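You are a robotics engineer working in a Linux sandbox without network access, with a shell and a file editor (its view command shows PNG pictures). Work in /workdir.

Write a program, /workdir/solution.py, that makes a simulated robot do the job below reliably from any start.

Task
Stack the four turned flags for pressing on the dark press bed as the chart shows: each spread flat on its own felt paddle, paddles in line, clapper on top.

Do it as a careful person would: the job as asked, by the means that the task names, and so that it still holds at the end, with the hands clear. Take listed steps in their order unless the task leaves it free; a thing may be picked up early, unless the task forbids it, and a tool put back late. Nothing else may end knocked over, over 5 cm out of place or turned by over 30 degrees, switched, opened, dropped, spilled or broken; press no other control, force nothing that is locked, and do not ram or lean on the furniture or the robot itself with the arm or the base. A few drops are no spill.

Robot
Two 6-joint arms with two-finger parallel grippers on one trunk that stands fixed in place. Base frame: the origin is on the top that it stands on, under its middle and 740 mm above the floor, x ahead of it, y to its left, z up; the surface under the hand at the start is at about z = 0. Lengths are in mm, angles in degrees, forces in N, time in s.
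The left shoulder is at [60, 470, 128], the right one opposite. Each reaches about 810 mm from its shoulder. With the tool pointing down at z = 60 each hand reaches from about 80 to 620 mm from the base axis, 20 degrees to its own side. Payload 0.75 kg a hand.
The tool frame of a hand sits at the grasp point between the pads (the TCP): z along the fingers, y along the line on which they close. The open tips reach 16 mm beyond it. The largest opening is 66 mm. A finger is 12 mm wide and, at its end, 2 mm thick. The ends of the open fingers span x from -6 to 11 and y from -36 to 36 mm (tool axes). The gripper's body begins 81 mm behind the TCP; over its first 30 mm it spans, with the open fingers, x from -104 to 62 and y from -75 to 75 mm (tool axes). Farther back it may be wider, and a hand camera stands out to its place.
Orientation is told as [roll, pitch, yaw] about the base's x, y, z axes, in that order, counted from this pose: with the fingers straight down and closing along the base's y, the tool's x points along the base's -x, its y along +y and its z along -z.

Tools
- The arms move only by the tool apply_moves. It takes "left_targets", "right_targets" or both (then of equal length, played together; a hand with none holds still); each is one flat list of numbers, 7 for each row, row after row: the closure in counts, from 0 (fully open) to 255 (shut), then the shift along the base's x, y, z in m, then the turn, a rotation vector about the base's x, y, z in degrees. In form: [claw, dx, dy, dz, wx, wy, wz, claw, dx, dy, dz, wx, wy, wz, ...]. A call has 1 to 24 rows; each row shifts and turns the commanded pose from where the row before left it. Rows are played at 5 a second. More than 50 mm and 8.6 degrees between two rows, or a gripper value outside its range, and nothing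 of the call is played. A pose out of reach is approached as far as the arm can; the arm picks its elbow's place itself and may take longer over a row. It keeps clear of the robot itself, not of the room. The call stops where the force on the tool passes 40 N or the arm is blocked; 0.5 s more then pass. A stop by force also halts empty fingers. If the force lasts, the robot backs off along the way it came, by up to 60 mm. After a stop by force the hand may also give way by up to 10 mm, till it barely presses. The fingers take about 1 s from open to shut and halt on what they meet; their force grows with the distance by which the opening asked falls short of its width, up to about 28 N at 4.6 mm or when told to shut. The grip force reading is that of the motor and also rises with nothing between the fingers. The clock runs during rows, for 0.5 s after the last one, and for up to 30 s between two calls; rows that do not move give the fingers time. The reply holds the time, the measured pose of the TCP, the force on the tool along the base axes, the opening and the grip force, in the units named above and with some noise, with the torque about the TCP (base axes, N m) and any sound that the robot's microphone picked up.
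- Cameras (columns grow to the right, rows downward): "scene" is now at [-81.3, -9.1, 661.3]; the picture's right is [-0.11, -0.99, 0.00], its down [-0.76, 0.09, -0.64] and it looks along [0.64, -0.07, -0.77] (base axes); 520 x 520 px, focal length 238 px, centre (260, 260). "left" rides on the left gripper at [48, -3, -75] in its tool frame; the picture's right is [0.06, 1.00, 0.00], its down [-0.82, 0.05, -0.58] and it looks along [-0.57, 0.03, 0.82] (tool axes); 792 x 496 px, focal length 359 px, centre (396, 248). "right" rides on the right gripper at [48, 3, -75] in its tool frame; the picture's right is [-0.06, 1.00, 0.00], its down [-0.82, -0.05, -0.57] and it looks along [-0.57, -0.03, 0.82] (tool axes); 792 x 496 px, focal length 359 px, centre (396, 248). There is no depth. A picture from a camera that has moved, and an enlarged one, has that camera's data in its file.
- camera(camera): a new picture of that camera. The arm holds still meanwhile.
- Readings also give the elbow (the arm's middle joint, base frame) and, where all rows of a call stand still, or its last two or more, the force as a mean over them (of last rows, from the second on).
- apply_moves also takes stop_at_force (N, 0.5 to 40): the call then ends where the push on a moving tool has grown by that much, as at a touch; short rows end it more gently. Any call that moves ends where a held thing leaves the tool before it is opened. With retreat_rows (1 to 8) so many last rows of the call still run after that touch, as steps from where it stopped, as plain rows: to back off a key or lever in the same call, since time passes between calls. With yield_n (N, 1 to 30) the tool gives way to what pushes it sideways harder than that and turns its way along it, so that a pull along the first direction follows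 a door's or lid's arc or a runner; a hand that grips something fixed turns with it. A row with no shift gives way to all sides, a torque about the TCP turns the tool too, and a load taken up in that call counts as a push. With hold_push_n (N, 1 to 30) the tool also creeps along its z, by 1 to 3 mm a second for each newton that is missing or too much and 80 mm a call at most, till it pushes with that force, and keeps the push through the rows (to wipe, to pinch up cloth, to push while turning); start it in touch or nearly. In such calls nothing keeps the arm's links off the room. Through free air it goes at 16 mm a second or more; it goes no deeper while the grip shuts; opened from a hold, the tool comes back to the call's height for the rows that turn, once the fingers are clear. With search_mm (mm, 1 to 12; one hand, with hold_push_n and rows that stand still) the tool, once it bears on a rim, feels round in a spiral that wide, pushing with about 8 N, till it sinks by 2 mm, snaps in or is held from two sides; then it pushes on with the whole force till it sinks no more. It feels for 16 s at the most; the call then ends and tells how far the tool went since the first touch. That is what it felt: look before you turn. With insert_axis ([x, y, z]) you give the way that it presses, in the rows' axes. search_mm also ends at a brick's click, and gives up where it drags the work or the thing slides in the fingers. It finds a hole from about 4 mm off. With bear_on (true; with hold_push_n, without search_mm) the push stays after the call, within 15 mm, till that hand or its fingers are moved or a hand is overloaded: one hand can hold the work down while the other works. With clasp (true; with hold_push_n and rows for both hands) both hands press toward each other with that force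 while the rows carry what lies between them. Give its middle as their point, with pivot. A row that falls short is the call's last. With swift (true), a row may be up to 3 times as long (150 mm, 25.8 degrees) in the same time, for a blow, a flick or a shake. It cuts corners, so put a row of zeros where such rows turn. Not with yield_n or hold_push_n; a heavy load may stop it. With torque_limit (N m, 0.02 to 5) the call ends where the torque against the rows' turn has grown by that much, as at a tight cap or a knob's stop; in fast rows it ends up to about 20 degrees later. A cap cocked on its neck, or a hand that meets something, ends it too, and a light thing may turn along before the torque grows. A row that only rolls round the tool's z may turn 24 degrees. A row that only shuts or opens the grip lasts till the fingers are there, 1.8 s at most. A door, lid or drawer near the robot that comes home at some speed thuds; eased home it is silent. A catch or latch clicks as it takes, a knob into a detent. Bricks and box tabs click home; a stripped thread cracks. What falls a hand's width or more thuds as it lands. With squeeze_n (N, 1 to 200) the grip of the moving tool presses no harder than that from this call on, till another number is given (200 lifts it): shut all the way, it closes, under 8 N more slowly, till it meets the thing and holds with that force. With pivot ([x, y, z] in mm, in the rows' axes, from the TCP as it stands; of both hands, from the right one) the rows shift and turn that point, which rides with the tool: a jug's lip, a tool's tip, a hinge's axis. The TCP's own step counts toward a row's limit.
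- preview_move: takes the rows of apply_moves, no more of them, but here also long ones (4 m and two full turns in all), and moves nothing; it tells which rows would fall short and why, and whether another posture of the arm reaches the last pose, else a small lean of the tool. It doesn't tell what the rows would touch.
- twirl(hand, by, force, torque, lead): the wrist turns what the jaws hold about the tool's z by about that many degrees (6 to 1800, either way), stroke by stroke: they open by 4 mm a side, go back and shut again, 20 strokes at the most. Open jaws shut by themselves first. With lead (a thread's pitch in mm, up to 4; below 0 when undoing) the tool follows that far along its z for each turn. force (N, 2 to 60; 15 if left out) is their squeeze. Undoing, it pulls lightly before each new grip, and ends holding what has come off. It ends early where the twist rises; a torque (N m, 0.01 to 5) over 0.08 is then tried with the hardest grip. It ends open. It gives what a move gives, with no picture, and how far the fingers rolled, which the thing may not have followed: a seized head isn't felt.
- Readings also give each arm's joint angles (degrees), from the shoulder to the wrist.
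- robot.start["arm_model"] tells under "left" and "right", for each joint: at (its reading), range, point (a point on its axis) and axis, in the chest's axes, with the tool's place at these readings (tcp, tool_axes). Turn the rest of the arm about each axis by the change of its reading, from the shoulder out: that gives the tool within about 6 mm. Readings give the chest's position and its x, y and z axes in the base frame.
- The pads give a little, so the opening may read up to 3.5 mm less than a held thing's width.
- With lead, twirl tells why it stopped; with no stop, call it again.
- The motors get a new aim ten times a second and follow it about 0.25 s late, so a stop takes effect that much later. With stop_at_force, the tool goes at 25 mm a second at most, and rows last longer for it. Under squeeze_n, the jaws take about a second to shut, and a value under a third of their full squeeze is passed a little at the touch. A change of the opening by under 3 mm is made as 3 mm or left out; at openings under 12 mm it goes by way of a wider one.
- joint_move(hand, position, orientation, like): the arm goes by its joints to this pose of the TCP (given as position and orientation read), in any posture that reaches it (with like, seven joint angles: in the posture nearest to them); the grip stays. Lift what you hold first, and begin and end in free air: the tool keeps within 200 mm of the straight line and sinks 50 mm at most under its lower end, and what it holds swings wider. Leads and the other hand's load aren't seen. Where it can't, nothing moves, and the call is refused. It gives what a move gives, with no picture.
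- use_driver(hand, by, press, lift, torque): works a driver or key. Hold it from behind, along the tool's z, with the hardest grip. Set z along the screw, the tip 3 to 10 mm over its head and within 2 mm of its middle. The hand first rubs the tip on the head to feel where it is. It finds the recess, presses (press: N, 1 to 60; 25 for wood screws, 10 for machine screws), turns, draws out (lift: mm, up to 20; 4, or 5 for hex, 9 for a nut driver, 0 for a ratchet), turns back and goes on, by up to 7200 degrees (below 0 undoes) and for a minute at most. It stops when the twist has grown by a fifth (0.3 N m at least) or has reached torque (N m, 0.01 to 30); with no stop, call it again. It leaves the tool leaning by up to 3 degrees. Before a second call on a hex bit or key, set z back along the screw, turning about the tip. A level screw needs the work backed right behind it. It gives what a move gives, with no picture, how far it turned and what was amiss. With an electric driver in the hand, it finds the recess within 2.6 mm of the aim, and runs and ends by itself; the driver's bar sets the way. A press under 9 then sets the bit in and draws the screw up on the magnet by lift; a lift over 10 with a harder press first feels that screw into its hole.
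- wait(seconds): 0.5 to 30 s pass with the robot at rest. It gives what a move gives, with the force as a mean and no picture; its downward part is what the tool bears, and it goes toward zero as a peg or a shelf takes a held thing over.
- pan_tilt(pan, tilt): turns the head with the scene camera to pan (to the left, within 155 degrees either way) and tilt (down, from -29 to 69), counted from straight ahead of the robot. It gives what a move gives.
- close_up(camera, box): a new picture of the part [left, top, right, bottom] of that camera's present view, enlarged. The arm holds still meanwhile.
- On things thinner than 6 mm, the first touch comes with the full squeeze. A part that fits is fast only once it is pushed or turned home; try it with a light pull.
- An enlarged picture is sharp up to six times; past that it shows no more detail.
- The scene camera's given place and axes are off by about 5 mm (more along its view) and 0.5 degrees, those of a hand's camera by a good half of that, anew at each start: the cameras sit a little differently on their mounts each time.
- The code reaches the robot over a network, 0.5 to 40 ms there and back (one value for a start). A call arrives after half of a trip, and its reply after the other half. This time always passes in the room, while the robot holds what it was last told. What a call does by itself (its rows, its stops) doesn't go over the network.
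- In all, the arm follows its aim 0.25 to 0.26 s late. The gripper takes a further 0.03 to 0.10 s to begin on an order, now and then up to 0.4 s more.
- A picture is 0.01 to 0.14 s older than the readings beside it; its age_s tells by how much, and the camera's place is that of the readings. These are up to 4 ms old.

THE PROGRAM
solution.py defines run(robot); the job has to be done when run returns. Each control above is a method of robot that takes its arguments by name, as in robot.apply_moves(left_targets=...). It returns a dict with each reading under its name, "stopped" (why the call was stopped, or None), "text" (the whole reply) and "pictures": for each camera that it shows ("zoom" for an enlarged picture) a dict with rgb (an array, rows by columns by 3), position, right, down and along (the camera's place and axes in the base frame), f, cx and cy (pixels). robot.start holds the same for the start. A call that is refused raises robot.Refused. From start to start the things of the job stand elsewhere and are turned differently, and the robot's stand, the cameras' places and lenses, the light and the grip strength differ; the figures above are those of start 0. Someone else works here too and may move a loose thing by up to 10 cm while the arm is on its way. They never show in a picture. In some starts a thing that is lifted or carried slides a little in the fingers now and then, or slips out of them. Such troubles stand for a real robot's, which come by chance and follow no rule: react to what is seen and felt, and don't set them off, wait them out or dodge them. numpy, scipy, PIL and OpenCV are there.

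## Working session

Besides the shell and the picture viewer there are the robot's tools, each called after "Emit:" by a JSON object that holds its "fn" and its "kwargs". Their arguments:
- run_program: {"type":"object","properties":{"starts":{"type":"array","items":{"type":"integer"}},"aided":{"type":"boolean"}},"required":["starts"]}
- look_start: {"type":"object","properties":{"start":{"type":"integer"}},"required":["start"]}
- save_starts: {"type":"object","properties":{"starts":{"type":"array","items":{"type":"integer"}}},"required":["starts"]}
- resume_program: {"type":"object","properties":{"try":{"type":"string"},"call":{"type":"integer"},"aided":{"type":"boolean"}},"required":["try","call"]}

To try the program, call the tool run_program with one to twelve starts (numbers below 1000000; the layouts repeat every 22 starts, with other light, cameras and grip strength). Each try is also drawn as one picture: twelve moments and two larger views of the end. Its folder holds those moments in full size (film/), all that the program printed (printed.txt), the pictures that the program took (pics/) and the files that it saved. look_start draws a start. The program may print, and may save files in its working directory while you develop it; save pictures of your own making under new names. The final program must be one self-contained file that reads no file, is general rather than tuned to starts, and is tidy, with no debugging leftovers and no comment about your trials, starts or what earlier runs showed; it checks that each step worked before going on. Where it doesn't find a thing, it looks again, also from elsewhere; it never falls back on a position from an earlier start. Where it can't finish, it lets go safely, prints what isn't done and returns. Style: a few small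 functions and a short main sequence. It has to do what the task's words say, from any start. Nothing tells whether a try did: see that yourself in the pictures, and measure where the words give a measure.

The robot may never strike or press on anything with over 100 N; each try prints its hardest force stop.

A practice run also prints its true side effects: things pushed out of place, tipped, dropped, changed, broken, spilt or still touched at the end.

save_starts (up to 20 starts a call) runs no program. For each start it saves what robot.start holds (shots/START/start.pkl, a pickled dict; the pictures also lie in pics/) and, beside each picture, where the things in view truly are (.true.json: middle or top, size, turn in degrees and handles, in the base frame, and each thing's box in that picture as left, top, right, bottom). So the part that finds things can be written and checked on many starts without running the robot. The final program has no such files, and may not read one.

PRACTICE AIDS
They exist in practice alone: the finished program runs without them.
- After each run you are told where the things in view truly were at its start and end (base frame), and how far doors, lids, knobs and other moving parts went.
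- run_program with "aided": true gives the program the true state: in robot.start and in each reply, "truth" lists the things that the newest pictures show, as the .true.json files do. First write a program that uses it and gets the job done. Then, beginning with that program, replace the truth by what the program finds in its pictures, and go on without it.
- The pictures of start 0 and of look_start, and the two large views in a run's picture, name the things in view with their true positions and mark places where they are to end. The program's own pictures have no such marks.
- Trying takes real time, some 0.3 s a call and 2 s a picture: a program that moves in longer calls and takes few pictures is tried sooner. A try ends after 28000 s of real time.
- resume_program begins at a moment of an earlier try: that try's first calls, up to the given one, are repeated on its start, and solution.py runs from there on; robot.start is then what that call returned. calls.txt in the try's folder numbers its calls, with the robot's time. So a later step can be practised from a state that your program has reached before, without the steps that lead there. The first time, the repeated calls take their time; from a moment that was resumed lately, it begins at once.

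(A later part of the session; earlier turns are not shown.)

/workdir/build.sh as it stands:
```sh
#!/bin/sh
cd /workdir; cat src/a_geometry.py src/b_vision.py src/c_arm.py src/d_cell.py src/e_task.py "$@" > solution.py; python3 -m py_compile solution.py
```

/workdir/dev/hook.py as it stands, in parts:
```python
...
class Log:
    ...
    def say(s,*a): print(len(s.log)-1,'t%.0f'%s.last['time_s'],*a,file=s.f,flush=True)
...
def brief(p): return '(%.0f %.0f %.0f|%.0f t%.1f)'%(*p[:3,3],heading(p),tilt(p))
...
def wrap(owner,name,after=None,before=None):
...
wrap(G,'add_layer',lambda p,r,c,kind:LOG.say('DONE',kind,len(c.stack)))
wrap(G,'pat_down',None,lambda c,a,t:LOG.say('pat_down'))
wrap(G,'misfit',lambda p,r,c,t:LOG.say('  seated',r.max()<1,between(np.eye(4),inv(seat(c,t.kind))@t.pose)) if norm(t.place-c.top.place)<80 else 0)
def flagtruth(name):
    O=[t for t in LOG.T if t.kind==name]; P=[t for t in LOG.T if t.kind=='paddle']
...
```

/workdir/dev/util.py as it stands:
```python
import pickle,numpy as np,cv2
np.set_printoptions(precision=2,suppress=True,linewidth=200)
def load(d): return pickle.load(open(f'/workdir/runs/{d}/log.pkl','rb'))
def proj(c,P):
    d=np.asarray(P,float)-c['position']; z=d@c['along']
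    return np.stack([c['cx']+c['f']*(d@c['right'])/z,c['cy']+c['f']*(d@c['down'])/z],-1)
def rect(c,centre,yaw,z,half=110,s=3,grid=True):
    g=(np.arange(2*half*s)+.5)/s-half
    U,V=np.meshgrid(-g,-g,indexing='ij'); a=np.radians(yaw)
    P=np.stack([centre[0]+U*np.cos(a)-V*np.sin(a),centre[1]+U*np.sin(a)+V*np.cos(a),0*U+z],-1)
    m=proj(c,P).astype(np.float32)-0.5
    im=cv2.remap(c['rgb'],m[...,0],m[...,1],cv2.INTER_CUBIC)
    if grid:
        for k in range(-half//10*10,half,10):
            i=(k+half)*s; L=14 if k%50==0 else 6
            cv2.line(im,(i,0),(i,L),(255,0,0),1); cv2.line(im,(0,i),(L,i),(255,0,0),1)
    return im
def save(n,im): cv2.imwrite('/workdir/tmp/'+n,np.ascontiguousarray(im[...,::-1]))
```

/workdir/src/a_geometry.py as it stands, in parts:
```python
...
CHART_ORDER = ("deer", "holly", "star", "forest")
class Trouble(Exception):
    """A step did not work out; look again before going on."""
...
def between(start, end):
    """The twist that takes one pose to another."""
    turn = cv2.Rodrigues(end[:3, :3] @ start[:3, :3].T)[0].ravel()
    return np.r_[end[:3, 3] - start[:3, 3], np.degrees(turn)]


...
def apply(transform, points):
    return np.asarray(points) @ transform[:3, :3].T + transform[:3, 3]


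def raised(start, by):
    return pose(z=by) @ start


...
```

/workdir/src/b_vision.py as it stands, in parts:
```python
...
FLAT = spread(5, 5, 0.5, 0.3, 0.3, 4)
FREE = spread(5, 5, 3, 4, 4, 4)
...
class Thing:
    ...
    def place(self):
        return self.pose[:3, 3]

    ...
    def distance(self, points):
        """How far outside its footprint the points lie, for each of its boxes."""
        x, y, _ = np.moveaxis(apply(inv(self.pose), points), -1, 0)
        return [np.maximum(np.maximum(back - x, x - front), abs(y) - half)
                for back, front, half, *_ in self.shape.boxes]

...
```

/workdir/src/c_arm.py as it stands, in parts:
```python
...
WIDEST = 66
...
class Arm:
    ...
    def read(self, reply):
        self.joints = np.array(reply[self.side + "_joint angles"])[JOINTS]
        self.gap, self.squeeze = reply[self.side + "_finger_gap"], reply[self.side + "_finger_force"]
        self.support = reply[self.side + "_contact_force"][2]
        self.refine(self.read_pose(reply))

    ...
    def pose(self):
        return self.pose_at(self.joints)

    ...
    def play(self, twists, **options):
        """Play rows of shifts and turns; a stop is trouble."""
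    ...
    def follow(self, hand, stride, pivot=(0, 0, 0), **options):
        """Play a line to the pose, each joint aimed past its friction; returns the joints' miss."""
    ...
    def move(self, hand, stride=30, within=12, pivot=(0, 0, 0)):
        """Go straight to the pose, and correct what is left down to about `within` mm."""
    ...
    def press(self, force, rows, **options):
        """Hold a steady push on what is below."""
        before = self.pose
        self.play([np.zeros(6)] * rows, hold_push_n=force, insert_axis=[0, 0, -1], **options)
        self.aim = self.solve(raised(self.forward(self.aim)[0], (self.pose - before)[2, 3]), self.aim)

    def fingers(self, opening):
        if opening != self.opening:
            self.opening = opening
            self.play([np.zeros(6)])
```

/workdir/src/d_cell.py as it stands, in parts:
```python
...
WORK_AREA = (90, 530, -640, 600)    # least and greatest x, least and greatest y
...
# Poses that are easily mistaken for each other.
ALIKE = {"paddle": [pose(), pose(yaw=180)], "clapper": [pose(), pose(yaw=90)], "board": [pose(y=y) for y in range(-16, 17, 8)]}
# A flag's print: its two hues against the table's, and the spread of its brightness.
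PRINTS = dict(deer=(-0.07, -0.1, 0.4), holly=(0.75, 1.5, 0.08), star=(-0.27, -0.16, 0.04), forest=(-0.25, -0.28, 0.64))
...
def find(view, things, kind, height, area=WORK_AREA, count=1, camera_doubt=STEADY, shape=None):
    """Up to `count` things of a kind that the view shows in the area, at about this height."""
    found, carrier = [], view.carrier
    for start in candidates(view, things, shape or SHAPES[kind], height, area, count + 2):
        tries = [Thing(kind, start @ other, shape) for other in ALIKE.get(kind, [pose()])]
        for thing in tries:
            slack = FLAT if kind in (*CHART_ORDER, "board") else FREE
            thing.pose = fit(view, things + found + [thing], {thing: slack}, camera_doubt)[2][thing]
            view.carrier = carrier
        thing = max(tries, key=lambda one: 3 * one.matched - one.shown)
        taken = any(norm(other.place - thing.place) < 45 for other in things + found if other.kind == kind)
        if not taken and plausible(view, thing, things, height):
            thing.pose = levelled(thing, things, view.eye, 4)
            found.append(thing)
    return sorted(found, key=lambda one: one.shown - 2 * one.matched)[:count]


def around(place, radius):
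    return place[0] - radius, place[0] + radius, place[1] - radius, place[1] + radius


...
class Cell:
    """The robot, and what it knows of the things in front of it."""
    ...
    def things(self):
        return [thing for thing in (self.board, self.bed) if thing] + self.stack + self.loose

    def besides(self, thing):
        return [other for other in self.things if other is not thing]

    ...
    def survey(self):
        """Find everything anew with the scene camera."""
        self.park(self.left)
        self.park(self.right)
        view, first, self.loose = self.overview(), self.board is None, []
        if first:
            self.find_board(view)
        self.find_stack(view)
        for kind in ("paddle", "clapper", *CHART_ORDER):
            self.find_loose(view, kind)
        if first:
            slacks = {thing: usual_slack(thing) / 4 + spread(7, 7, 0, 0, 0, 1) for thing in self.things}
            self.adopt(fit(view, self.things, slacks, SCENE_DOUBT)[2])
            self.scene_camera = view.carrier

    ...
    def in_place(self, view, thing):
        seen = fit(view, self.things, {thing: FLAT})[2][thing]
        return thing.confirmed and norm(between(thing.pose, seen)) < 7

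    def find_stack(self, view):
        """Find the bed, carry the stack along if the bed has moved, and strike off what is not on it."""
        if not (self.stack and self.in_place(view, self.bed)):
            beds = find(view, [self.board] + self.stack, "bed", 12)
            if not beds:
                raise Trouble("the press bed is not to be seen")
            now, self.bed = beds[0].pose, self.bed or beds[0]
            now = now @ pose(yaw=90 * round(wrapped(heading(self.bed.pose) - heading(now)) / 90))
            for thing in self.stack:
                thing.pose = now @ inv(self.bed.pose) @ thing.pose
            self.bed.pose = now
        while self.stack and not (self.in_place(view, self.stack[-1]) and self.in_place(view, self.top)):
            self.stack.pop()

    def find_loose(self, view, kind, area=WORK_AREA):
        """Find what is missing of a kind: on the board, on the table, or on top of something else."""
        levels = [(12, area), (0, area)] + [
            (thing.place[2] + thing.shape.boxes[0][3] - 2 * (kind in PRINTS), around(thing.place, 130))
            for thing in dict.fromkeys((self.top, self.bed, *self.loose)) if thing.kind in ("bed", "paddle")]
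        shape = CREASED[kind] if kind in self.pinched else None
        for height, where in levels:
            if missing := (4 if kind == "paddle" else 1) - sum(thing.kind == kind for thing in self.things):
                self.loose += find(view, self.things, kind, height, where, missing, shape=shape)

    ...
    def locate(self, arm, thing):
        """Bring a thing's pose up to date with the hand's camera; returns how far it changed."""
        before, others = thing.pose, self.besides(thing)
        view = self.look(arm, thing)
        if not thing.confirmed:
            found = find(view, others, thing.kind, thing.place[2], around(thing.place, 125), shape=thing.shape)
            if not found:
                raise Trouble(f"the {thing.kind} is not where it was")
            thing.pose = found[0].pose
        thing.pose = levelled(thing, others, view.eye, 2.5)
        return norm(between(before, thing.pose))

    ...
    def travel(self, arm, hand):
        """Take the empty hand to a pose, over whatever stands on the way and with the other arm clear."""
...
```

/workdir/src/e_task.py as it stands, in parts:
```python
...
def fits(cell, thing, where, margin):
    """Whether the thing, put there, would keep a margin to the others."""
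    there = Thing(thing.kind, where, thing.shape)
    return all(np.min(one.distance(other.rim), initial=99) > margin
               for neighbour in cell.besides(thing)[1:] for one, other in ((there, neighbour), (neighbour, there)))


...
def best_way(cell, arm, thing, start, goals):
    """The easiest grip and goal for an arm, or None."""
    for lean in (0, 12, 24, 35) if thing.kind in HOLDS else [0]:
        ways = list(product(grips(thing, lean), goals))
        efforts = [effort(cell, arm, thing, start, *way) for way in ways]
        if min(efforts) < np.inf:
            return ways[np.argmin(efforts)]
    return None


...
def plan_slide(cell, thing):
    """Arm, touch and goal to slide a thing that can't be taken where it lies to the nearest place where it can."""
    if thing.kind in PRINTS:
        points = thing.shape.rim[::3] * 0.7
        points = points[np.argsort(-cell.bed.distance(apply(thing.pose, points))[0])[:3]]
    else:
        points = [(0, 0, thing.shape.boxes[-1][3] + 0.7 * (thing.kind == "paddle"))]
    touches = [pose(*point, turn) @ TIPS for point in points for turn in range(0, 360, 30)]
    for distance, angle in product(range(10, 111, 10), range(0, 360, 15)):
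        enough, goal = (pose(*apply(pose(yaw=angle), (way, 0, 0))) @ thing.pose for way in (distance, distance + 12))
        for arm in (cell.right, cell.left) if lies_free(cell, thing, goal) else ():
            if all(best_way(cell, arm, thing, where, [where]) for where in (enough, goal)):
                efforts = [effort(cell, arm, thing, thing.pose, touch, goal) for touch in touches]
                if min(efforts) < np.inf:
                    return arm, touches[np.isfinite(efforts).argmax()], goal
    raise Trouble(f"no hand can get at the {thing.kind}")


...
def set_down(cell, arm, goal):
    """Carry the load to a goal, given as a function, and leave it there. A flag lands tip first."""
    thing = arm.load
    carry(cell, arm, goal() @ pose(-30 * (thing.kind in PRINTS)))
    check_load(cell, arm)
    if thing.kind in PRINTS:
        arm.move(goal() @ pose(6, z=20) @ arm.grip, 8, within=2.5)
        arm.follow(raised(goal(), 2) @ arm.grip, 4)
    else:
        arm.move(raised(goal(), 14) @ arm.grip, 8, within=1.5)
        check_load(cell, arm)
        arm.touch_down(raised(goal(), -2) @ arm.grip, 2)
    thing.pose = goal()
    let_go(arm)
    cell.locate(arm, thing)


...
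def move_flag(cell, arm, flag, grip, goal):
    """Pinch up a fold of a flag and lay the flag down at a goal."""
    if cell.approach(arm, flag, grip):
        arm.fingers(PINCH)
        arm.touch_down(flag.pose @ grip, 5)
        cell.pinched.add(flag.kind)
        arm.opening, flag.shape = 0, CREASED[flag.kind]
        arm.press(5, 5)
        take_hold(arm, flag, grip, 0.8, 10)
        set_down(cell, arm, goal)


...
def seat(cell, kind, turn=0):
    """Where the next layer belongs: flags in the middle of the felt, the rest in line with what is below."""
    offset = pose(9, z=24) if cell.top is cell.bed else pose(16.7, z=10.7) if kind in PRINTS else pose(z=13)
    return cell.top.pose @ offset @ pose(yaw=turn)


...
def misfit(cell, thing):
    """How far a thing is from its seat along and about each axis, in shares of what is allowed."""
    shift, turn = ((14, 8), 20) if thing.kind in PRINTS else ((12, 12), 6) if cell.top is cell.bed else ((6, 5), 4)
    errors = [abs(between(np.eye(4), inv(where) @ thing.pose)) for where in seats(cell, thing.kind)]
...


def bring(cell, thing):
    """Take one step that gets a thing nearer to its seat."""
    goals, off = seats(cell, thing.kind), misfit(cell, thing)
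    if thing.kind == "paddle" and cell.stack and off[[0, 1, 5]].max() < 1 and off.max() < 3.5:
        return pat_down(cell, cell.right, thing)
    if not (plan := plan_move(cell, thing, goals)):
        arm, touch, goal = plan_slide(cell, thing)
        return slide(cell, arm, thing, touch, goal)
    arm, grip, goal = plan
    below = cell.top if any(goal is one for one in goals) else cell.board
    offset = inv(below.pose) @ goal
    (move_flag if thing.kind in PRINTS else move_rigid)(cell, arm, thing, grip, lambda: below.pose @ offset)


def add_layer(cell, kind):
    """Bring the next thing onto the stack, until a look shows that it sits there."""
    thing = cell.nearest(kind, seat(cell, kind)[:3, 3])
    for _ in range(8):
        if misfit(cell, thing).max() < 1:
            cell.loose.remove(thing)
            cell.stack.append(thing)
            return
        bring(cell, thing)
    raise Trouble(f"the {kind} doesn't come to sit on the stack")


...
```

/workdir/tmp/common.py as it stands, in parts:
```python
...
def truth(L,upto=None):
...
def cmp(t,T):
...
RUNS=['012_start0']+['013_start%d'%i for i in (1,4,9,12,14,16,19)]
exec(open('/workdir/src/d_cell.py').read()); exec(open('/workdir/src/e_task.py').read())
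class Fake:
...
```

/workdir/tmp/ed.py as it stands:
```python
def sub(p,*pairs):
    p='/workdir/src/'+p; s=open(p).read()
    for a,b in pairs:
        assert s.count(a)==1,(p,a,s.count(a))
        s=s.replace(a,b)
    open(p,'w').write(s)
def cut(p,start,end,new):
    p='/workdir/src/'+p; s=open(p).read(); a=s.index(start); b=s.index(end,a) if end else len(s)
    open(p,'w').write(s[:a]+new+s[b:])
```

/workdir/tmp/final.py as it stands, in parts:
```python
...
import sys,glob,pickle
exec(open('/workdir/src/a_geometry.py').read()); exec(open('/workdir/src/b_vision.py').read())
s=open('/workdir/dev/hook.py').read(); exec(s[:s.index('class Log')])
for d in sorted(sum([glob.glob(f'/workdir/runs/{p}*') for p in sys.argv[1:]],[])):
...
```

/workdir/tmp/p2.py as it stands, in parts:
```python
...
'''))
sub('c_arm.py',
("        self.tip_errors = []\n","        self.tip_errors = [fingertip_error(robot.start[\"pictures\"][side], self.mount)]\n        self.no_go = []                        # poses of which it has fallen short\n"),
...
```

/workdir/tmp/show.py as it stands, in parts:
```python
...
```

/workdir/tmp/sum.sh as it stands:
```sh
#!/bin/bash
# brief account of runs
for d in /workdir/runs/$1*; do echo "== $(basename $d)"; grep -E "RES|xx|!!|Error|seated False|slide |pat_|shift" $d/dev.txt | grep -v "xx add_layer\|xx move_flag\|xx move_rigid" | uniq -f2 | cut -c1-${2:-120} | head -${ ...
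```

```bash
cd /workdir && python3 - <<'E'
exec(open('tmp/ed.py').read())
sub('c_arm.py',
('''    def fingers(self, opening):
        if opening != self.opening:
            self.opening = opening
            self.play([np.zeros(6)])''','''    def fingers(self, opening):
        if opening != self.opening:
            self.opening = opening
            self.play([np.zeros(6)], squeeze_n=200)'''))
sub('d_cell.py',
('''ALIKE = {"paddle": [pose(), pose(yaw=180)], "clapper": [pose(), pose(yaw=90)], "board": [pose(y=y) for y in range(-16, 17, 8)]}''',
'''OTHER_CORNER = pose(33.3, 38, yaw=111) @ pose(-33.3, 38)
ALIKE = {"paddle": [pose(), pose(yaw=180)], "clapper": [pose(), pose(yaw=90)], "bed": [pose()],
         "board": [pose(y=y) for y in range(-16, 17, 8)],
         **dict.fromkeys(CHART_ORDER, [pose(), OTHER_CORNER, inv(OTHER_CORNER)])}'''),
('ALIKE.get(kind, [pose()])]','ALIKE[kind]]'),
('''            slack = FLAT if kind in (*CHART_ORDER, "board") else FREE
''','''            slack = FREE if kind in ("bed", "paddle") else FLAT
'''),
('''        return thing.confirmed and norm(between(thing.pose, seen)) < 7
''','''        return thing.shown < 12 or thing.confirmed and norm(between(thing.pose, seen)) < 12
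'''),
('''        while self.stack and not (self.in_place(view, self.stack[-1]) and self.in_place(view, self.top)):
            self.stack.pop()
''','''        while self.stack and not (self.in_place(view, self.stack[-1]) and self.in_place(view, self.top)):
            gone = self.stack.pop()
            self.loose += find(view, self.things, gone.kind, gone.place[2], around(gone.place, 160), shape=gone.shape)
'''),
('''        self.find_stack(view)
        for kind in ("paddle", "clapper", *CHART_ORDER):
            self.find_loose(view, kind)
''','''        stack = list(self.stack)
        self.find_stack(view)
        self.find_all(view)
        if self.stack != stack and self.missing("paddle"):    # a view that lacks a paddle doesn't disprove the stack
            self.stack, self.loose = stack, []
            self.find_all(view)
'''),
('''    def find_loose(self, view, kind, area=WORK_AREA):''','''    def missing(self, kind):
        return (4 if kind == "paddle" else 1) - sum(thing.kind == kind for thing in self.things)

    def find_all(self, view):
        for kind in ("paddle", "clapper", *CHART_ORDER):
            self.find_loose(view, kind)

    def find_loose(self, view, kind, area=WORK_AREA):'''),
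('''            if missing := (4 if kind == "paddle" else 1) - sum(thing.kind == kind for thing in self.things):
                self.loose += find(view, self.things, kind, height, where, missing, shape=shape)''',
'''            if self.missing(kind):
                self.loose += find(view, self.things, kind, height, where, self.missing(kind), shape=shape)'''),
('''        if not thing.confirmed:
            found = find(view, others, thing.kind, thing.place[2], around(thing.place, 125), shape=thing.shape)
            if not found:
                raise Trouble(f"the {thing.kind} is not where it was")
            thing.pose = found[0].pose
''','''        if not thing.confirmed or thing.kind in PRINTS and thing.matched < 0.8 * thing.shown:
            found = find(view, others, thing.kind, thing.place[2], around(thing.place, 125), shape=thing.shape)
            if found and (not thing.confirmed or found[0].matched > thing.matched + 5):
                thing.pose = found[0].pose
            elif not thing.confirmed:
                raise Trouble(f"the {thing.kind} is not where it was")
'''))
sub('e_task.py',
('''    return all(np.min(one.distance(other.rim), initial=99) > margin
               for neighbour in cell.besides(thing)[1:] for one, other in ((there, neighbour), (neighbour, there)))''',
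'''    neighbours = [other for other in cell.besides(thing)[1:] if other.shape.boxes or other.place[2] > 6]
    return all(np.min(one.distance(other.rim), initial=99) > margin
               for neighbour in neighbours for one, other in ((there, neighbour), (neighbour, there)))'''),
('''        points = [(0, 0, thing.shape.boxes[-1][3] + 0.7 * (thing.kind == "paddle"))]
''','''        points = [(x, 0, 10.7 if thing.kind == "paddle" else 56) for x in (0, 30, -30)]
        points = [point for point in points if cell.board.distance(apply(thing.pose, point))[0] < -20]
'''),
('if min(efforts) < np.inf:\n                    return arm, touches','if np.isfinite(efforts).any():\n                    return arm, touches'),
('''        arm.move(goal() @ pose(6, z=20) @ arm.grip, 8, within=2.5)
        arm.follow(raised(goal(), 2) @ arm.grip, 4)
''','''        arm.move(goal() @ pose(6, z=20) @ arm.grip, 8, within=2.5)
        arm.move(goal() @ pose(1.5, z=8) @ arm.grip, 4, within=1.5)
        arm.follow(raised(goal(), 3) @ arm.grip, 4)
'''),
('arm.press(5, 5)\n        take_hold','arm.press(5, 5, squeeze_n=8)\n        take_hold'),
('pose(16.7, z=10.7)','pose(13, z=10.7)'),
('''    if thing.kind == "paddle" and cell.stack and off[[0, 1, 5]].max() < 1 and off.max() < 3.5:''',
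'''    if thing.kind == "paddle" and cell.stack and off[[0, 1, 5]].max() < min(off[2:5].max(), 2.5) and off.max() < 3.5:'''),
('''    for _ in range(8):
        if misfit(cell, thing).max() < 1:''','''    if misfit(cell, thing).max() < 3:
        inspect(cell, thing)
    for attempt in range(8):
        if misfit(cell, thing).max() < max(1, attempt / 4):'''),
('''def add_layer(cell, kind):''','''def inspect(cell, thing):
    """Look from close by at a thing on the stack."""
    cell.travel(cell.right, thing.pose @ pose(-70, z=110))
    cell.right.fingers(WIDEST)
    cell.locate(cell.right, thing)


def add_layer(cell, kind):'''))
E
cat > tmp/s5.py <<'E'
# offline first survey on every logged mosaic
exec(open('/workdir/tmp/common.py').read())
import pickle
runs=sys.argv[1:]
for run in runs:
    L=load(run); c=Cell(Fake(L)); t0=time.time(); c.survey(); T=truth(L,9)
    out=[]
    for t in c.things[1:]:
        try: e=cmp(t,T)
        except ValueError: out.append(t.kind+'?'); continue
        if norm(e[:2])>13 or abs(e[2])>4 or abs(e[3])>3 or e[4]>1: out.append('%s%s'%(t.kind,e.round()))
    print(run,'%.0fs'%(time.time()-t0),'missing',[k for k in ('paddle','clapper',*CHART_ORDER) if c.missing(k)],*out,flush=True)
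E
python3 tmp/s5.py 032_start0 032_start18 032_start2 032_start7 032_start4 033_start29 013_start1 013_start16 013_start19 013_start14
```

```text
032_start0 9s missing ['star'] bed[-6.  3. -1. -0.  2.]
032_start18 9s missing ['star'] bed[  9. -10.   1.  -1.   0.] paddle[12. -8. -0. -1.  0.] paddle[13. -8. -0. -1.  0.] paddle[11. -9. -0. -1.  0.] paddle[11. -8. -0. -0.  0.] clapper[12. -9. -0. -1.  0.] deer[  9. -11.  -0.  -0.   0.] holly[ -0.  -5.   0. 138.   0.] forest[ 10. -11.  -0.  -1.   0.]
032_start2 8s missing []
032_start7 8s missing []
032_start4 10s missing ['star'] paddle[-8. -0.  3. -1.  8.]
033_start29 8s missing [] bed[16.  9.  0. -0.  0.] paddle[16.  9.  0.  0.  0.] paddle[16.  8.  0.  0.  0.] paddle[15. 10.  0. -0.  0.] paddle[15.  9.  0.  1.  0.] clapper[16. 10.  0.  0.  0.] deer[17. 10. -0.  0.  0.] holly[18.  9. -0.  0.  0.] star[18.  9. -0.  0.  0.] forest[18. 10. -0. -1.  0.]
013_start1 9s missing ['star']
013_start16 9s missing ['star'] paddle[ 4. -4.  1.  0.  5.] paddle[ 4. -5. -1. -0.  8.]
013_start19 8s missing []
013_start14 8s missing [] paddle[ 1. -6.  1. -0.  5.]
```

```bash
cd /workdir && python3 - <<'E'
s=open('dev/hook.py').read()
s=s.replace("wrap(G,'pat_down',None,lambda c,a,t:LOG.say('pat_down'))","wrap(G,'pat_down',None,lambda c,a,t:LOG.say('pat_down'))\nwrap(G,'inspect',None,lambda c,t:LOG.say('inspect',t.kind))\nwrap(G,'shift_bed',lambda p,r,c:LOG.say('shift_bed',c.bed_pushed,brief(c.bed.pose)) if c.bed_pushed else 0)")
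open('dev/hook.py','w').write(s)
E
./build.sh dev/hook.py
```

```text
(no output)
```

Emit:
{"fn": "run_program", "kwargs": {"starts": [0,18,2,1], "aided": true}}

```text
start 0: the program ran to its end; ended at 437 s after 363 calls; force stops 0; side effects: none; picture: runs/034_start0/film.png
truly, at the start (base frame, mm): felt paddle middle [277.0, -47.0, 19.0], turned -91.0 degrees; felt paddle middle [278.0, 83.0, 19.0], turned -91.0 degrees; felt paddle middle [280.0, 213.0, 19.0], turned -91.0 degrees; felt paddle middle [266.0, 360.0, 19.0], turned -91.0 degrees; turned deer flag middle [394.0, -505.0, 1.0], its own corners [[420.0, -543.0, 1.0], [420.0, -467.0, 1.0], [320.0, -505.0, 1.0], [320.0, -505.0, 1.0]], 100% lying open; turned holly flag middle [267.0, -396.0, 1.0], its own corners [[291.0, -435.0, 1.0], [295.0, -360.0, 1.0], [194.0, -393.0, 0.0], [194.0, -393.0, 0.0]], 100% lying open; turned star flag middle [395.0, -394.0, 1.0], its own corners [[422.0, -432.0, 1.0], [421.0, -356.0, 1.0], [322.0, -394.0, 0.0], [322.0, -394.0, 0.0]], 100% lying open; turned forest flag middle [259.0, -521.0, 1.0], its own corners [[272.0, -564.0, 1.0], [296.0, -493.0, 1.0], [189.0, -499.0, 0.0], [189.0, -499.0, 0.0]], 100% lying open; wooden clapper middle [429.0, -49.0, 40.0], turned -172.0 degrees; dark press bed middle [319.0, -324.0, 22.0], turned 22.0 degrees
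truly, at the end (base frame, mm): felt paddle middle [299.0, -282.0, 43.0], turned -74.0 degrees; felt paddle middle [300.0, -281.0, 56.0], turned -74.0 degrees; felt paddle middle [300.0, -277.0, 69.0], turned -74.0 degrees; felt paddle middle [298.0, -276.0, 82.0], turned -74.0 degrees; wooden clapper middle [313.0, -272.0, 117.0], turned 107.0 degrees; dark press bed middle [306.0, -277.0, 24.0], turned 18.0 degrees
Looking again: the right arm was stopped: stopped in row 6 (right hand): the held thing left the tool; the commanded pose is now the measured one
Looking again: the right arm was stopped: stopped in row 9 (right hand): the held thing left the tool; the commanded pose is now the measured one
The stack is complete.

start 18: the program ran to its end; ended at 447 s after 380 calls; force stops 0; side effects: none; picture: runs/034_start18/film.png
truly, at the start (base frame, mm): felt paddle middle [273.0, -59.0, 19.0], turned -88.0 degrees; felt paddle middle [198.0, 92.0, 19.0], turned -91.0 degrees; felt paddle middle [266.0, 201.0, 19.0], turned -88.0 degrees; felt paddle middle [262.0, 331.0, 19.0], turned -88.0 degrees; turned deer flag middle [394.0, -505.0, 1.0], its own corners [[420.0, -543.0, 1.0], [420.0, -467.0, 1.0], [320.0, -505.0, 1.0], [320.0, -505.0, 1.0]], 100% lying open; turned holly flag middle [267.0, -396.0, 1.0], its own corners [[291.0, -435.0, 1.0], [294.0, -360.0, 1.0], [194.0, -393.0, 0.0], [194.0, -393.0, 0.0]], 100% lying open; turned star flag middle [395.0, -394.0, 1.0], its own corners [[422.0, -432.0, 1.0], [421.0, -356.0, 1.0], [322.0, -394.0, 0.0], [322.0, -394.0, 0.0]], 100% lying open; turned forest flag middle [259.0, -521.0, 1.0], its own corners [[272.0, -564.0, 1.0], [296.0, -493.0, 1.0], [189.0, -499.0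, 0.0], [189.0, -499.0, 0.0]], 100% lying open; wooden clapper middle [436.0, 11.0, 40.0], turned 2.0 degrees; dark press bed middle [322.0, -312.0, 23.0], turned -103.0 degrees; pressing chart middle [619.0, 114.0, 133.0], turned -88.0 degrees
truly, at the end (base frame, mm): felt paddle middle [322.0, -266.0, 42.0], turned -99.0 degrees; felt paddle middle [321.0, -264.0, 55.0], turned -99.0 degrees; felt paddle middle [322.0, -265.0, 68.0], turned -98.0 degrees; felt paddle middle [319.0, -263.0, 81.0], turned -99.0 degrees; wooden clapper middle [335.0, -266.0, 116.0], turned 81.0 degrees; dark press bed middle [329.0, -261.0, 23.0], turned -99.0 degrees
Looking again: the clapper is not where it was
The stack is complete.

start 2: the program ran to its end; ended at 420 s after 360 calls; force stops 0; side effects: none; picture: runs/034_start2/film.png
truly, at the start (base frame, mm): felt paddle middle [210.0, -53.0, 19.0], turned 84.0 degrees; felt paddle middle [281.0, 72.0, 19.0], turned -91.0 degrees; felt paddle middle [258.0, 206.0, 19.0], turned -77.0 degrees; felt paddle middle [218.0, 374.0, 19.0], turned -81.0 degrees; turned deer flag middle [394.0, -505.0, 1.0], its own corners [[420.0, -543.0, 1.0], [420.0, -467.0, 1.0], [320.0, -505.0, 1.0], [320.0, -505.0, 1.0]], 100% lying open; turned holly flag middle [267.0, -396.0, 1.0], its own corners [[291.0, -435.0, 1.0], [294.0, -360.0, 1.0], [193.0, -393.0, 0.0], [193.0, -393.0, 0.0]], 100% lying open; turned star flag middle [395.0, -394.0, 1.0], its own corners [[422.0, -432.0, 1.0], [420.0, -356.0, 1.0], [322.0, -394.0, 0.0], [322.0, -394.0, 0.0]], 100% lying open; turned forest flag middle [259.0, -521.0, 1.0], its own corners [[272.0, -565.0, 1.0], [295.0, -493.0, 1.0], [189.0, -500.0, 0.0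], [189.0, -500.0, 0.0]], 100% lying open; wooden clapper middle [445.0, 3.0, 40.0], turned -1.0 degrees; dark press bed middle [326.0, -260.0, 24.0], turned 49.0 degrees; blue project board middle [341.0, 35.0, 6.0], turned -91.0 degrees; pressing chart middle [625.0, 47.0, 133.0], turned -91.0 degrees
truly, at the end (base frame, mm): felt paddle middle [322.0, -256.0, 43.0], turned -132.0 degrees; felt paddle middle [322.0, -253.0, 56.0], turned -131.0 degrees; felt paddle middle [322.0, -251.0, 69.0], turned -131.0 degrees; felt paddle middle [322.0, -249.0, 82.0], turned -130.0 degrees; wooden clapper middle [338.0, -262.0, 117.0], turned 50.0 degrees; dark press bed middle [326.0, -260.0, 24.0], turned 49.0 degrees
Looking again: the left arm was stopped: stopped in row 5 (left hand): the held thing left the tool; the commanded pose is now the measured one
Looking again: the paddle has slipped in the fingers
While putting back: the paddle has slipped in the fingers
Looking again: the paddle has slipped in the fingers
While putting back: the paddle has slipped in the fingers
The stack is complete.

start 1: the program ran to its end; ended at 404 s after 315 calls; force stops 0; side effects: none; picture: runs/034_start1/film.png
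truly, at the start (base frame, mm): felt paddle middle [231.0, -19.0, 19.0], turned 116.0 degrees; felt paddle middle [291.0, 142.0, 19.0], turned -90.0 degrees; felt paddle middle [291.0, 272.0, 19.0], turned -90.0 degrees; felt paddle middle [265.0, 456.0, 19.0], turned -76.0 degrees; turned deer flag middle [394.0, -455.0, 1.0], its own corners [[420.0, -493.0, 1.0], [420.0, -417.0, 1.0], [320.0, -455.0, 1.0], [320.0, -455.0, 1.0]], 100% lying open; turned holly flag middle [267.0, -346.0, 1.0], its own corners [[291.0, -385.0, 1.0], [294.0, -310.0, 1.0], [193.0, -343.0, 0.0], [193.0, -343.0, 0.0]], 100% lying open; turned forest flag middle [259.0, -471.0, 1.0], its own corners [[272.0, -514.0, 1.0], [296.0, -443.0, 1.0], [189.0, -449.0, 0.0], [189.0, -449.0, 0.0]], 100% lying open; wooden clapper middle [456.0, 77.0, 40.0], turned 0.0 degrees; dark press bed middle [344.0, -260.0, 23.0], turned 159.0 degrees; blue project board middle [351.0, 107.0, 6.0], turned -90.0 degrees; pressing chart middle [625.0, 100.0, 133.0], turned -90.0 degrees
truly, at the end (base frame, mm): felt paddle middle [319.0, -194.0, 42.0], turned -91.0 degrees; felt paddle middle [318.0, -192.0, 55.0], turned -91.0 degrees; felt paddle middle [318.0, -189.0, 68.0], turned -92.0 degrees; felt paddle middle [285.0, 458.0, 19.0], turned -74.0 degrees; turned star flag middle [359.0, -190.0, 76.0], its own corners [[376.0, -228.0, 74.0], [384.0, -154.0, 75.0], [293.0, -188.0, 74.0], [293.0, -188.0, 74.0]], 100% lying open; turned forest flag middle [259.0, -471.0, 1.0], its own corners [[272.0, -514.0, 1.0], [296.0, -443.0, 1.0], [189.0, -449.0, 0.0], [189.0, -449.0, 0.0]], 100% lying open; wooden clapper middle [452.0, 85.0, 40.0], turned -1.0 degrees; dark press bed middle [328.0, -197.0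, 23.0], turned 179.0 degrees; blue project board middle [348.0, 117.0, 6.0], turned -91.0 degrees
Looking again: the right arm was stopped: stopped in row 4 (right hand): the held thing left the tool; the commanded pose is now the measured one
Looking again: the paddle has slipped in the fingers
While putting back: the paddle has slipped in the fingers
Looking again: the paddle has slipped in the fingers
While putting back: the paddle has slipped in the fingers
Looking again: the paddle has slipped in the fingers
While putting back: the paddle has slipped in the fingers
Looking again: the paddle has slipped in the fingers
While putting back: the paddle has slipped in the fingers
Not stacked: paddle, forest, clapper
```

```bash
cd /workdir && tmp/sum.sh 034 110 16; python3 tmp/final.py 034; sed -n 1,14p runs/034_start1/dev.txt | cut -c1-200
```

```text
== 034_start0
23 t36 shift_bed 42 (297 -273 12|18 t0.0)
70 t98   RES deer [[45, -36, 14], [46, 37, 19], [-40, 6, 13]] 0.99 62/66
81 t112 !! stopped in row 6 (right hand): the held thing left the tool; the commanded pose is now the measured
81 t112   xx follow the right arm was stopped: stopped in row 6 (right hand): the held thing left the tool; th
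81 t112   xx move the right arm was stopped: stopped in row 6 (right hand): the held thing left the tool; the 
110 t153 slide right holly (253 -393 -0|-3 t0.0) grip (23 -24 16|90 t0.0) to (261 -424 -0|-3 t0.0)
147 t195   RES holly [[49, -36, 14], [48, 38, 15], [-46, 0, 13]] 1.0 64/66
218 t285   RES star [[47, -34, 14], [50, 39, 18], [-43, 2, 13]] 1.0 62/66
290 t372   RES forest [[53, -35, 14], [51, 37, 14], [-34, -8, 14]] 0.99 61/66
301 t385 !! stopped in row 9 (right hand): the held thing left the tool; the commanded pose is now the measure
301 t385   xx follow the right arm was stopped: stopped in row 9 (right hand): the held thing left the tool; t
301 t385   xx move the right arm was stopped: stopped in row 9 (right hand): the held thing left the tool; the
334 t417   seated False [-2.2 -6.2  0.   0.   0.  -0.3]
357 t434 DONE clapper 9
363 t437 END p[ 1  1 13  0] p[ 2  5 26  0] p[ 1  6 39  0] c[  -2    6   53 -179] deer? holly? star? forest?
== 034_start1
24 t37 shift_bed 42 (325 -195 12|-1 t0.0)
71 t102   RES deer [[52, -36, 13], [53, 36, 14], [-33, 4, 13]] 0.99 54/66
104 t145 !! stopped in row 4 (right hand): the held thing left the tool; the commanded pose is now the measure
104 t145   xx follow the right arm was stopped: stopped in row 4 (right hand): the held thing left the tool; t
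104 t145   xx move the right arm was stopped: stopped in row 4 (right hand): the held thing left the tool; the
163 t217   RES holly [[48, -37, 12], [51, 37, 14], [-45, 3, 13]] 1.0 63/66
236 t304   RES star [[41, -37, 13], [47, 37, 14], [-43, 0, 13]] 1.0 63/66
245 t313   xx look the paddle has slipped in the fingers
245 t313   xx check_load the paddle has slipped in the fingers
247 t314   xx look the paddle has slipped in the fingers
247 t314   xx check_load the paddle has slipped in the fingers
266 t343   xx look the paddle has slipped in the fingers
266 t343   xx check_load the paddle has slipped in the fingers
268 t344   xx look the paddle has slipped in the fingers
268 t344   xx check_load the paddle has slipped in the fingers
285 t367   xx look the paddle has slipped in the fingers
236 t304 DONE star 6
315 t401 END c[  40 -405    0   73] p[-148 -641   23  -17] p[-148 -639   36  -17] p[-147 -637   49  -18] deer? holly? star[[41, -37, 13], [47, 37, 14], [-43, 0, 13]] 1.0 forest[[-59, -321, -34], [-37, -249, -34], [-144, -257, -35]] 1.0
== 034_start18
22 t33 shift_bed 42 (338 -271 12|-9 t0.0)
79 t103   RES deer [[46, -38, 12], [46, 36, 13], [-47, 0, 13]] 1.0 65/66
155 t191   RES holly [[48, -30, 12], [36, 37, 23], [-47, 1, 13]] 0.97 59/66
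235 t284   RES star [[43, -38, 12], [47, 35, 13], [-49, 3, 13]] 1.0 64/66
316 t380   RES forest [[47, -38, 12], [49, 36, 14], [-46, -2, 13]] 1.0 63/66
319 t387   xx locate the clapper is not where it was
350 t419   seated False [-24.3  -5.8   0.    0.    0.  179.6]
373 t438 DONE clapper 9
380 t447 END p[-1  2 13  0] p[ 0  1 26  1] p[-3  2 39  0] c[ -5   2  53 180] deer? holly? star? forest?
== 034_start2
56 t71   RES deer [[42, -36, 13], [46, 36, 15], [-43, 3, 12]] 0.97 65/66
105 t126   RES holly [[47, -37, 13], [51, 37, 13], [-45, 3, 13]] 1.0 65/66
116 t140 !! stopped in row 5 (left hand): the held thing left the tool; the commanded pose is now the measured
116 t140   xx follow the left arm was stopped: stopped in row 5 (left hand): the held thing left the tool; the
116 t140   xx move the left arm was stopped: stopped in row 5 (left hand): the held thing left the tool; the c
200 t236   RES star [[40, -37, 19], [45, 36, 14], [-47, -6, 13]] 1.0 59/66
200 t236 slide left paddle (235 381 12|8 t0.0) grip (30 0 27|0 t0.0) to (257 381 12|8 t0.0)
225 t261   xx look the paddle has slipped in the fingers
225 t261   xx check_load the paddle has slipped in the fingers
227 t262   xx look the paddle has slipped in the fingers
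227 t262   xx check_load the paddle has slipped in the fingers
245 t286   xx look the paddle has slipped in the fingers
245 t286   xx check_load the paddle has slipped in the fingers
247 t286   xx look the paddle has slipped in the fingers
247 t286   xx check_load the paddle has slipped in the fingers
328 t387   RES forest [[39, -38, 17], [49, 34, 14], [-41, 0, 13]] 0.99 59/66
353 t411 DONE clapper 9
360 t420 END p[-2  3 13  1] p[-3  4 26  1] p[-5  6 39  2] c[  -2    6   53 -178] deer? holly? star? forest?
/034_start0 364
    de@362 len 91 w 61 base 48 tip -43 y -34 26 top 13 o1.00
    ho@362 len 99 w 75 base 51 tip -48 y -36 40 top 13 o1.00
    st@300 len 98 w 75 base 52 tip -46 y -34 40 top 14 o1.00
    fo@362 len 98 w 75 base 56 tip -41 y -36 39 top 14 o1.00
/034_start1 316
    de@314 len 98 w 76 base 58 tip -40 y -38 38 top 13 o1.00
    ho@314 len 99 w 75 base 52 tip -47 y -38 37 top 14 o1.00
    st@315 len 87 w 74 base 44 tip -43 y -37 37 top 25 o1.00
034_start18 381
    de@379 len 99 w 75 base 48 tip -51 y -39 36 top 13 o1.00
    ho@379 len 100 w 72 base 43 tip -57 y -36 37 top 13 o1.00
    st@319 len 99 w 75 base 47 tip -52 y -38 38 top 14 o1.00
    fo@379 len 99 w 75 base 51 tip -48 y -39 36 top 14 o1.00
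/034_start2 361
    de@359 len 98 w 74 base 48 tip -50 y -37 37 top 13 o1.00
    ho@359 len 98 w 75 base 49 tip -49 y -38 37 top 13 o1.00
    st@359 len 97 w 75 base 47 tip -50 y -36 39 top 13 o1.00
    fo@359 len 94 w 75 base 48 tip -47 y -40 34 top 13 o1.00
1 t4     move l (340 450 290|0 t0.0) n1 [  2.2  -0.  -11.7   1.1   1.    0.2] F [-1. -0. -6.]
2 t6     move r (340 -450 290|0 t0.0) n1 [ 3.  -0.7 -4.5 -0.6  0.9 -0. ] F [-6.  1. -4.]
7 t7 survey stack 0 boa(350 109 0|-0 t0.0) bed(341 -257 12|-22 t0.0) pad(310 145 12|-0 t0.0) pad(310 275 12|-0 t0.0) pad(285 464 12|13 t0.0) pad(214 -24 12|-155 t0.0) cla(456 79 12|89 t0.0) dee(383 -4
8 t21     move r (297 -368 111|68 t0.0) n1 [-1.3  2.8 -3.1 -0.3  0.1  0.3] F [-0. -0.  5.]
9 t21   look r [-4.5 -1.5  3.6 -0.8  2.5 -2.9] 192/209 bed 109/119 (341 -258 12|-21 t2.2) err[-3 2 1|-0] T2 
10 t22     move r (298 -371 61|69 t0.0) n1 [-0.5  0.5 -1.8  0.3 -0.2 -0.1] F [ 1. -0.  4.]
11 t22   look r [ 1.1 -0.6 -0.1 -0.1  0.  -0.1] 89/91 bed 56/68 (341 -258 11|-21 t2.0) err[-3 2 0|-0] T2 
12 t24     move r (298 -369 36|69 t0.0) n1 [-0.9 -0.2 -1.   0.   0.2 -0.4] F [ 0. -0.  6.]
16 t30     move r (318 -316 36|69 t0.0) n4 [-6.6  2.6 -1.5 -0.   1.  -0.8] F [ 11. -27.  26.]
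19 t32     move r (313 -330 36|69 t0.0) n3 [ 4.5 -6.4  0.4 -0.8 -0.4  1.7] F [-2. -1. -3.]
20 t34     move r (309 -324 96|67 t0.9) n1 [ 2.7 -1.2  4.7  0.5 -1.  -0.4] F [ 2. -1. -7.]
21 t37     move r (340 -450 290|0 t0.0) n1 [ 3.  -2.1  0.4 -0.6  0.3  0.8] F [-7.  1. -5.]
24 t37 survey stack 0 boa(350 109 0|-0 t0.0) bed(325 -195 12|-1 t0.0) pad(308 285 12|-1 t0.0) pad(306 155 12|-1 t0.0) pad(286 474 12|13 t0.0) pad(209 -13 12|-155 t0.0) cla(452 87 12|89 t0.0) dee(383 -
24 t37 shift_bed 42 (325 -195 12|-1 t0.0)
```

```bash
cd /workdir && python3 - <<'E'
import pickle,numpy as np
for d in ['034_start1','034_start0','034_start18']:
    L=pickle.load(open(f'/workdir/runs/{d}/log.pkl','rb')); print(d)
    for i in range(11,20):
        n,k,r=L[i]
        if n=='apply_moves' and 'right_targets' in k:
            T=np.reshape(k['right_targets'],(-1,7)); print(' ',i,len(T),(T[:,1:4].sum(0)*1000).round(1),r['right_position'],r['right_orientation'],r['right_contact_force'],r['right_finger_gap'])
E
python3 tmp/show.py 034_start1 2 0.7 11 9
```

```text
034_start1
  12 3 [ -0.1   3.1 -26.5] [304.4, -366.5, 33.0] [-2.5, -1.6, 72.3] [0.4, -0.5, 5.8] 66.0
  13 10 [23.3 56.5  3.1] [326.2, -325.1, 33.4] [-2.7, -0.2, 74.6] [-5.6, -21.3, 13.7] 65.2
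  14 3 [-0.7  7.7 -0.3] [327.4, -323.9, 33.6] [-2.9, -0.5, 74.5] [-5.5, -28.2, 22.8] 65.5
  15 3 [-1.6  6.8 -0.6] [328.8, -318.3, 33.6] [-2.9, -1.3, 74.3] [-1.5, -28.3, 16.0] 64.6
  16 2 [-7.7  0.7 -4. ] [330.4, -315.2, 33.8] [-3.1, -2.1, 72.8] [11.1, -27.3, 25.9] 63.5
  17 2 [ -7.3 -13.    6.4] [315.8, -312.4, 32.7] [-1.5, -4.0, 69.1] [11.1, -3.4, 8.3] 64.9
  18 2 [ 1.2 -8.2 -0.2] [311.0, -315.0, 30.9] [-1.0, -3.1, 69.5] [3.2, 2.0, 0.1] 66.0
  19 2 [ 8.2 -3.4  4.3] [314.0, -320.3, 31.7] [-1.5, -2.5, 70.2] [-2.3, -1.1, -2.8] 66.0
034_start0
  11 3 [ -0.    5.6 -23. ] [364.6, -432.2, 32.4] [-2.0, 1.4, 116.6] [0.2, -0.6, 4.4] 66.0
  12 10 [-19.4  55.6   7.8] [349.7, -391.6, 33.9] [-2.4, 2.6, 114.3] [11.2, -14.8, 2.7] 65.5
  13 3 [-6.6  5.9 -9.1] [348.7, -390.5, 33.9] [-2.2, 2.3, 113.5] [1.8, -25.5, 12.4] 65.5
  14 3 [-2.9  6.4 -1.2] [347.9, -388.8, 33.8] [-2.1, 2.0, 113.3] [2.2, -30.3, 15.1] 65.3
  15 3 [-1.6  6.3 -1.2] [347.6, -385.9, 33.6] [-2.2, 1.7, 113.3] [5.7, -31.1, 18.7] 64.8
  16 1 [  2.4 -10.5  -1.8] [347.0, -381.7, 33.4] [-2.5, 0.7, 117.1] [4.3, -18.0, 18.8] 65.3
  17 5 [ 3.7  3.3 73.2] [336.8, -366.9, 86.9] [-1.6, -0.8, 121.2] [0.9, -0.3, -6.0] 66.0
  18 2 [ 4.6 -6.5  4.1] [340.5, -370.6, 91.2] [-1.9, -0.4, 120.3] [-0.1, 0.4, -5.4] 66.0
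  19 1 [ 4.1 -6.2  1.3] [343.8, -377.3, 93.4] [-2.3, 0.6, 118.8] [-0.7, 0.0, -3.0] 66.0
034_start18
  12 3 [ -0.7   0.9 -26.6] [296.5, -427.6, 33.8] [0.0, 3.2, 77.2] [0.5, 0.4, 3.8] 65.9
  13 10 [19.1 57.   3.3] [312.3, -386.4, 34.4] [-0.4, 5.9, 79.9] [-11.4, -23.6, 14.0] 65.9
  14 3 [ 0.9  7.9 -0.2] [312.8, -385.9, 34.3] [-0.4, 5.9, 80.3] [-12.1, -30.2, 21.9] 65.9
  15 3 [0.7 6.7 0.5] [313.9, -369.5, 34.2] [-1.1, 3.4, 77.8] [-6.4, -15.6, 8.2] 65.9
  16 2 [ -8.7 -19.3   3.6] [306.9, -373.9, 33.1] [0.0, 2.0, 74.5] [6.9, 3.7, -2.6] 65.9
  17 2 [ 0.5 -7.8  0.5] [306.4, -382.5, 33.6] [-0.5, 2.8, 75.3] [5.4, 3.3, -3.6] 65.9
  18 4 [ 3.  -0.1 63.5] [307.2, -384.9, 91.9] [-1.0, 2.8, 74.4] [0.8, -0.4, -5.4] 65.9
  19 16 [ 23.8 -58.3 188.2] [333.7, -442.5, 287.2] [-3.3, 0.8, -2.4] [-6.3, -0.7, -5.7] 65.9
```

View /workdir/tmp/a.png

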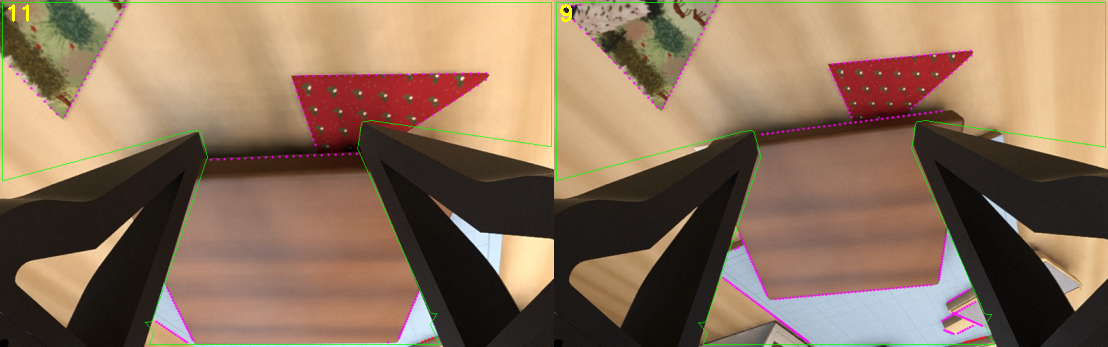

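```bash
cd /workdir && p(){ awk -v a=$2 -v b=$3 '$1>=a && $1<=b' runs/$1/dev.txt | grep -v "step\|xx follow\|xx move\|xx add\|xx check" | cut -c1-${4:-150}; echo; }; p 034_start0 76 88 ; p 034_start0 297 308; p 034_start1 100 110;  p 034_start2 112 122; p 034_start1 236 250
```

```text
79 t109     move r (194 98 31|-1 t24.0) n3 [-0.1  0.6  0.5 -0.2  0.4 -0.1] F [-1. 13. 10.]
80 t110   hold gap 29.1
81 t112 !! stopped in row 6 (right hand): the held thing left the tool; the commanded pose is now the measured one None
83 t115     move r (170 98 149|-0 t24.3) n1 [-0.2  1.2  9.7  0.8 -0.  -0.1] F [ -0. -16.  -3.]
85 t120     move r (340 -450 290|0 t0.0) n1 [ 2.5  1.8  8.3  1.3  0.5 -0.8] F [-5.  0. -7.]
88 t120 survey stack 2 boa(329 51 0|-1 t0.0) bed(298 -277 12|17 t0.0) pad(307 -277 36|16 t0.0) dee(322 -268 47|13 t0.0) pad(287 228 12|-1 t0.0) pad(28
88 t120 move_rigid right paddle (285 97 12|-1 t0.0) grip (-88 0 19|0 t12.0) to (307 -277 49|16 t0.0)

297 t379   hold gap 23.6
299 t382     move r (420 -46 158|98 t11.9) n2 [ 0.5 -0.   1.2  0.2 -0.  -0.2] F [11. 13. -0.]
300 t382   look r [ 1.1 -1.5 -0.7 -0.3  0.   0. ] 310/339 clapper 44/51 (420 -45 106|99 t0.5) err[-7 -7 -1|1] T0 
300 t382   grip change [0. 0. 0. 0. 0. 0.] gap 23.6
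301 t385 !! stopped in row 9 (right hand): the held thing left the tool; the commanded pose is now the measured one None
303 t388     move r (355 -171 224|55 t9.5) n1 [-0.3 -1.8  7.9  0.7 -0.6 -0.1] F [-0.  0. -4.]
305 t391     move r (340 -450 290|0 t0.0) n1 [ 1.7 -0.7 -2.8 -0.3  0.5 -0.4] F [ 0.  0. -5.]
308 t391 survey stack 8 boa(329 51 0|-1 t0.0) bed(299 -282 12|18 t0.0) pad(307 -272 36|17 t0.0) dee(322 -268 47|13 t0.0) pad(308 -282 49|16 t0.0) hol(
308 t391 move_rigid right clapper (385 -107 12|71 t0.0) grip (0 0 52|0 t0.0) to (309 -276 88|16 t0.0)

100 t139   look r [ 0.6  1.   0.1 -0.   0.  -0.1] 165/177 paddle 141/164 (279 -0 12|-1 t0.7) err[2 3 -0|-1] T0 
102 t142     move r (197 0 31|-1 t0.0) n1 [-0.  -1.3  0.5  0.2 -0.2 -0.1] F [1. 2. 3.]
103 t143   hold gap 29.2
104 t145 !! stopped in row 4 (right hand): the held thing left the tool; the commanded pose is now the measured one None
107 t148     move r (197 2 139|-0 t1.1) n2 [ 0.9  1.4  6.7  0.9 -0.2  0.1] F [-0.  1. -3.]
109 t154     move r (340 -450 290|0 t0.0) n1 [-0.8  0.1 -5.2 -1.   0.4 -0. ] F [-6.  1. -6.]

112 t136     move l (194 195 31|13 t0.0) n1 [-0.7  1.1  0.   0.2  0.1 -0.2] F [ 0. -2.  4.]
113 t137   hold gap 29.2
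114 t138     move l (194 194 50|13 t0.0) n1 [ 0.4  0.1  3.1 -0.1 -0.1  0.2] F [-0.  2. -8.]
115 t138   look l [-0.   0.2  0.1 -0.   0.   0. ] 174/176 paddle 26/27 (274 213 30|13 t0.3) err[-1 4 1|-0] T0 
115 t138   grip change [-0.2 -0.1 -0.2 -0.   0.4 -0.2] gap 29.2
116 t140 !! stopped in row 5 (left hand): the held thing left the tool; the commanded pose is now the measured one None
118 t143     move l (196 133 107|9 t0.1) n1 [ 1.  -2.4 -0.1  0.1  0.   0.1] F [ 0. -0. -6.]
120 t147     move l (340 450 290|0 t0.0) n1 [-0.8 -1.5 -2.   0.1  0.5 -0.3] F [-6. -0. -8.]

236 t304   look r [-0.3  0.7 -0.3 -0.2 -0.4  0.4] 484/523 star 63/66 (352 -193 73|-1 t0.0) err[1 -3 -1|1] T 1.0
236 t304   RES star [[41, -37, 13], [47, 37, 14], [-43, 0, 13]] 1.0 63/66
236 t304   seated True [3.4 1.1 0.  0.  0.  0.1]
236 t304 DONE star 6
236 t304 move_rigid left paddle (286 474 12|13 t0.0) grip (-81 0 19|0 t12.0) to (282 0 12|0 t0.0)
237 t307     move l (222 460 105|13 t12.0) n1 [-1.3  0.4 -4.4  0.2  0.6 -0. ] F [ 1. -0.  5.]
238 t307   look l [ 0.2 -3.2  0.4 -0.3 -0.   0. ] 242/259 paddle 174/174 (286 464 11|13 t0.8) err[3 -6 -1|0] T0 
239 t308     move l (212 447 56|13 t12.0) n1 [-0.9  0.8 -2.7  0.2  0.2  0.1] F [2. 1. 4.]
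240 t308   look l [-0.2 -0.4  0.5  0.   0.1  0.1] 215/232 paddle 147/166 (286 464 11|13 t0.4) err[2 -6 -1|0] T0 
242 t311     move l (206 446 31|13 t12.0) n1 [-0.9 -0.3 -0.8 -0.1  0.2 -0.2] F [ 1. -0.  4.]
243 t312   hold gap 29.2
244 t313     move l (206 446 51|13 t12.1) n1 [ 1.1  0.5 -0.3  0.1  0.3 -0.1] F [ 0.  0. -8.]
245 t313   xx look the paddle has slipped in the fingers
246 t314     move l (204 446 71|14 t11.9) n1 [1.5 0.4 0.5 0.1 0.1 0.4] F [ 0. -0. -8.]
247 t314   xx look the paddle has slipped in the fingers
248 t318     press (208 445 70|13 t10.5) gap 29.2 F [0.7, -0.2, 3.9]
250 t321     move l (218 448 128|13 t10.5) n1 [ 2.3 -0.9  5.9  0.2  0.  -0.2] F [-0. -0. -6.]
```

```bash
cd /workdir && python3 tmp/show.py 034_start1 2 0.7 240 245r 247r 266r
```

```text
(no output)
```

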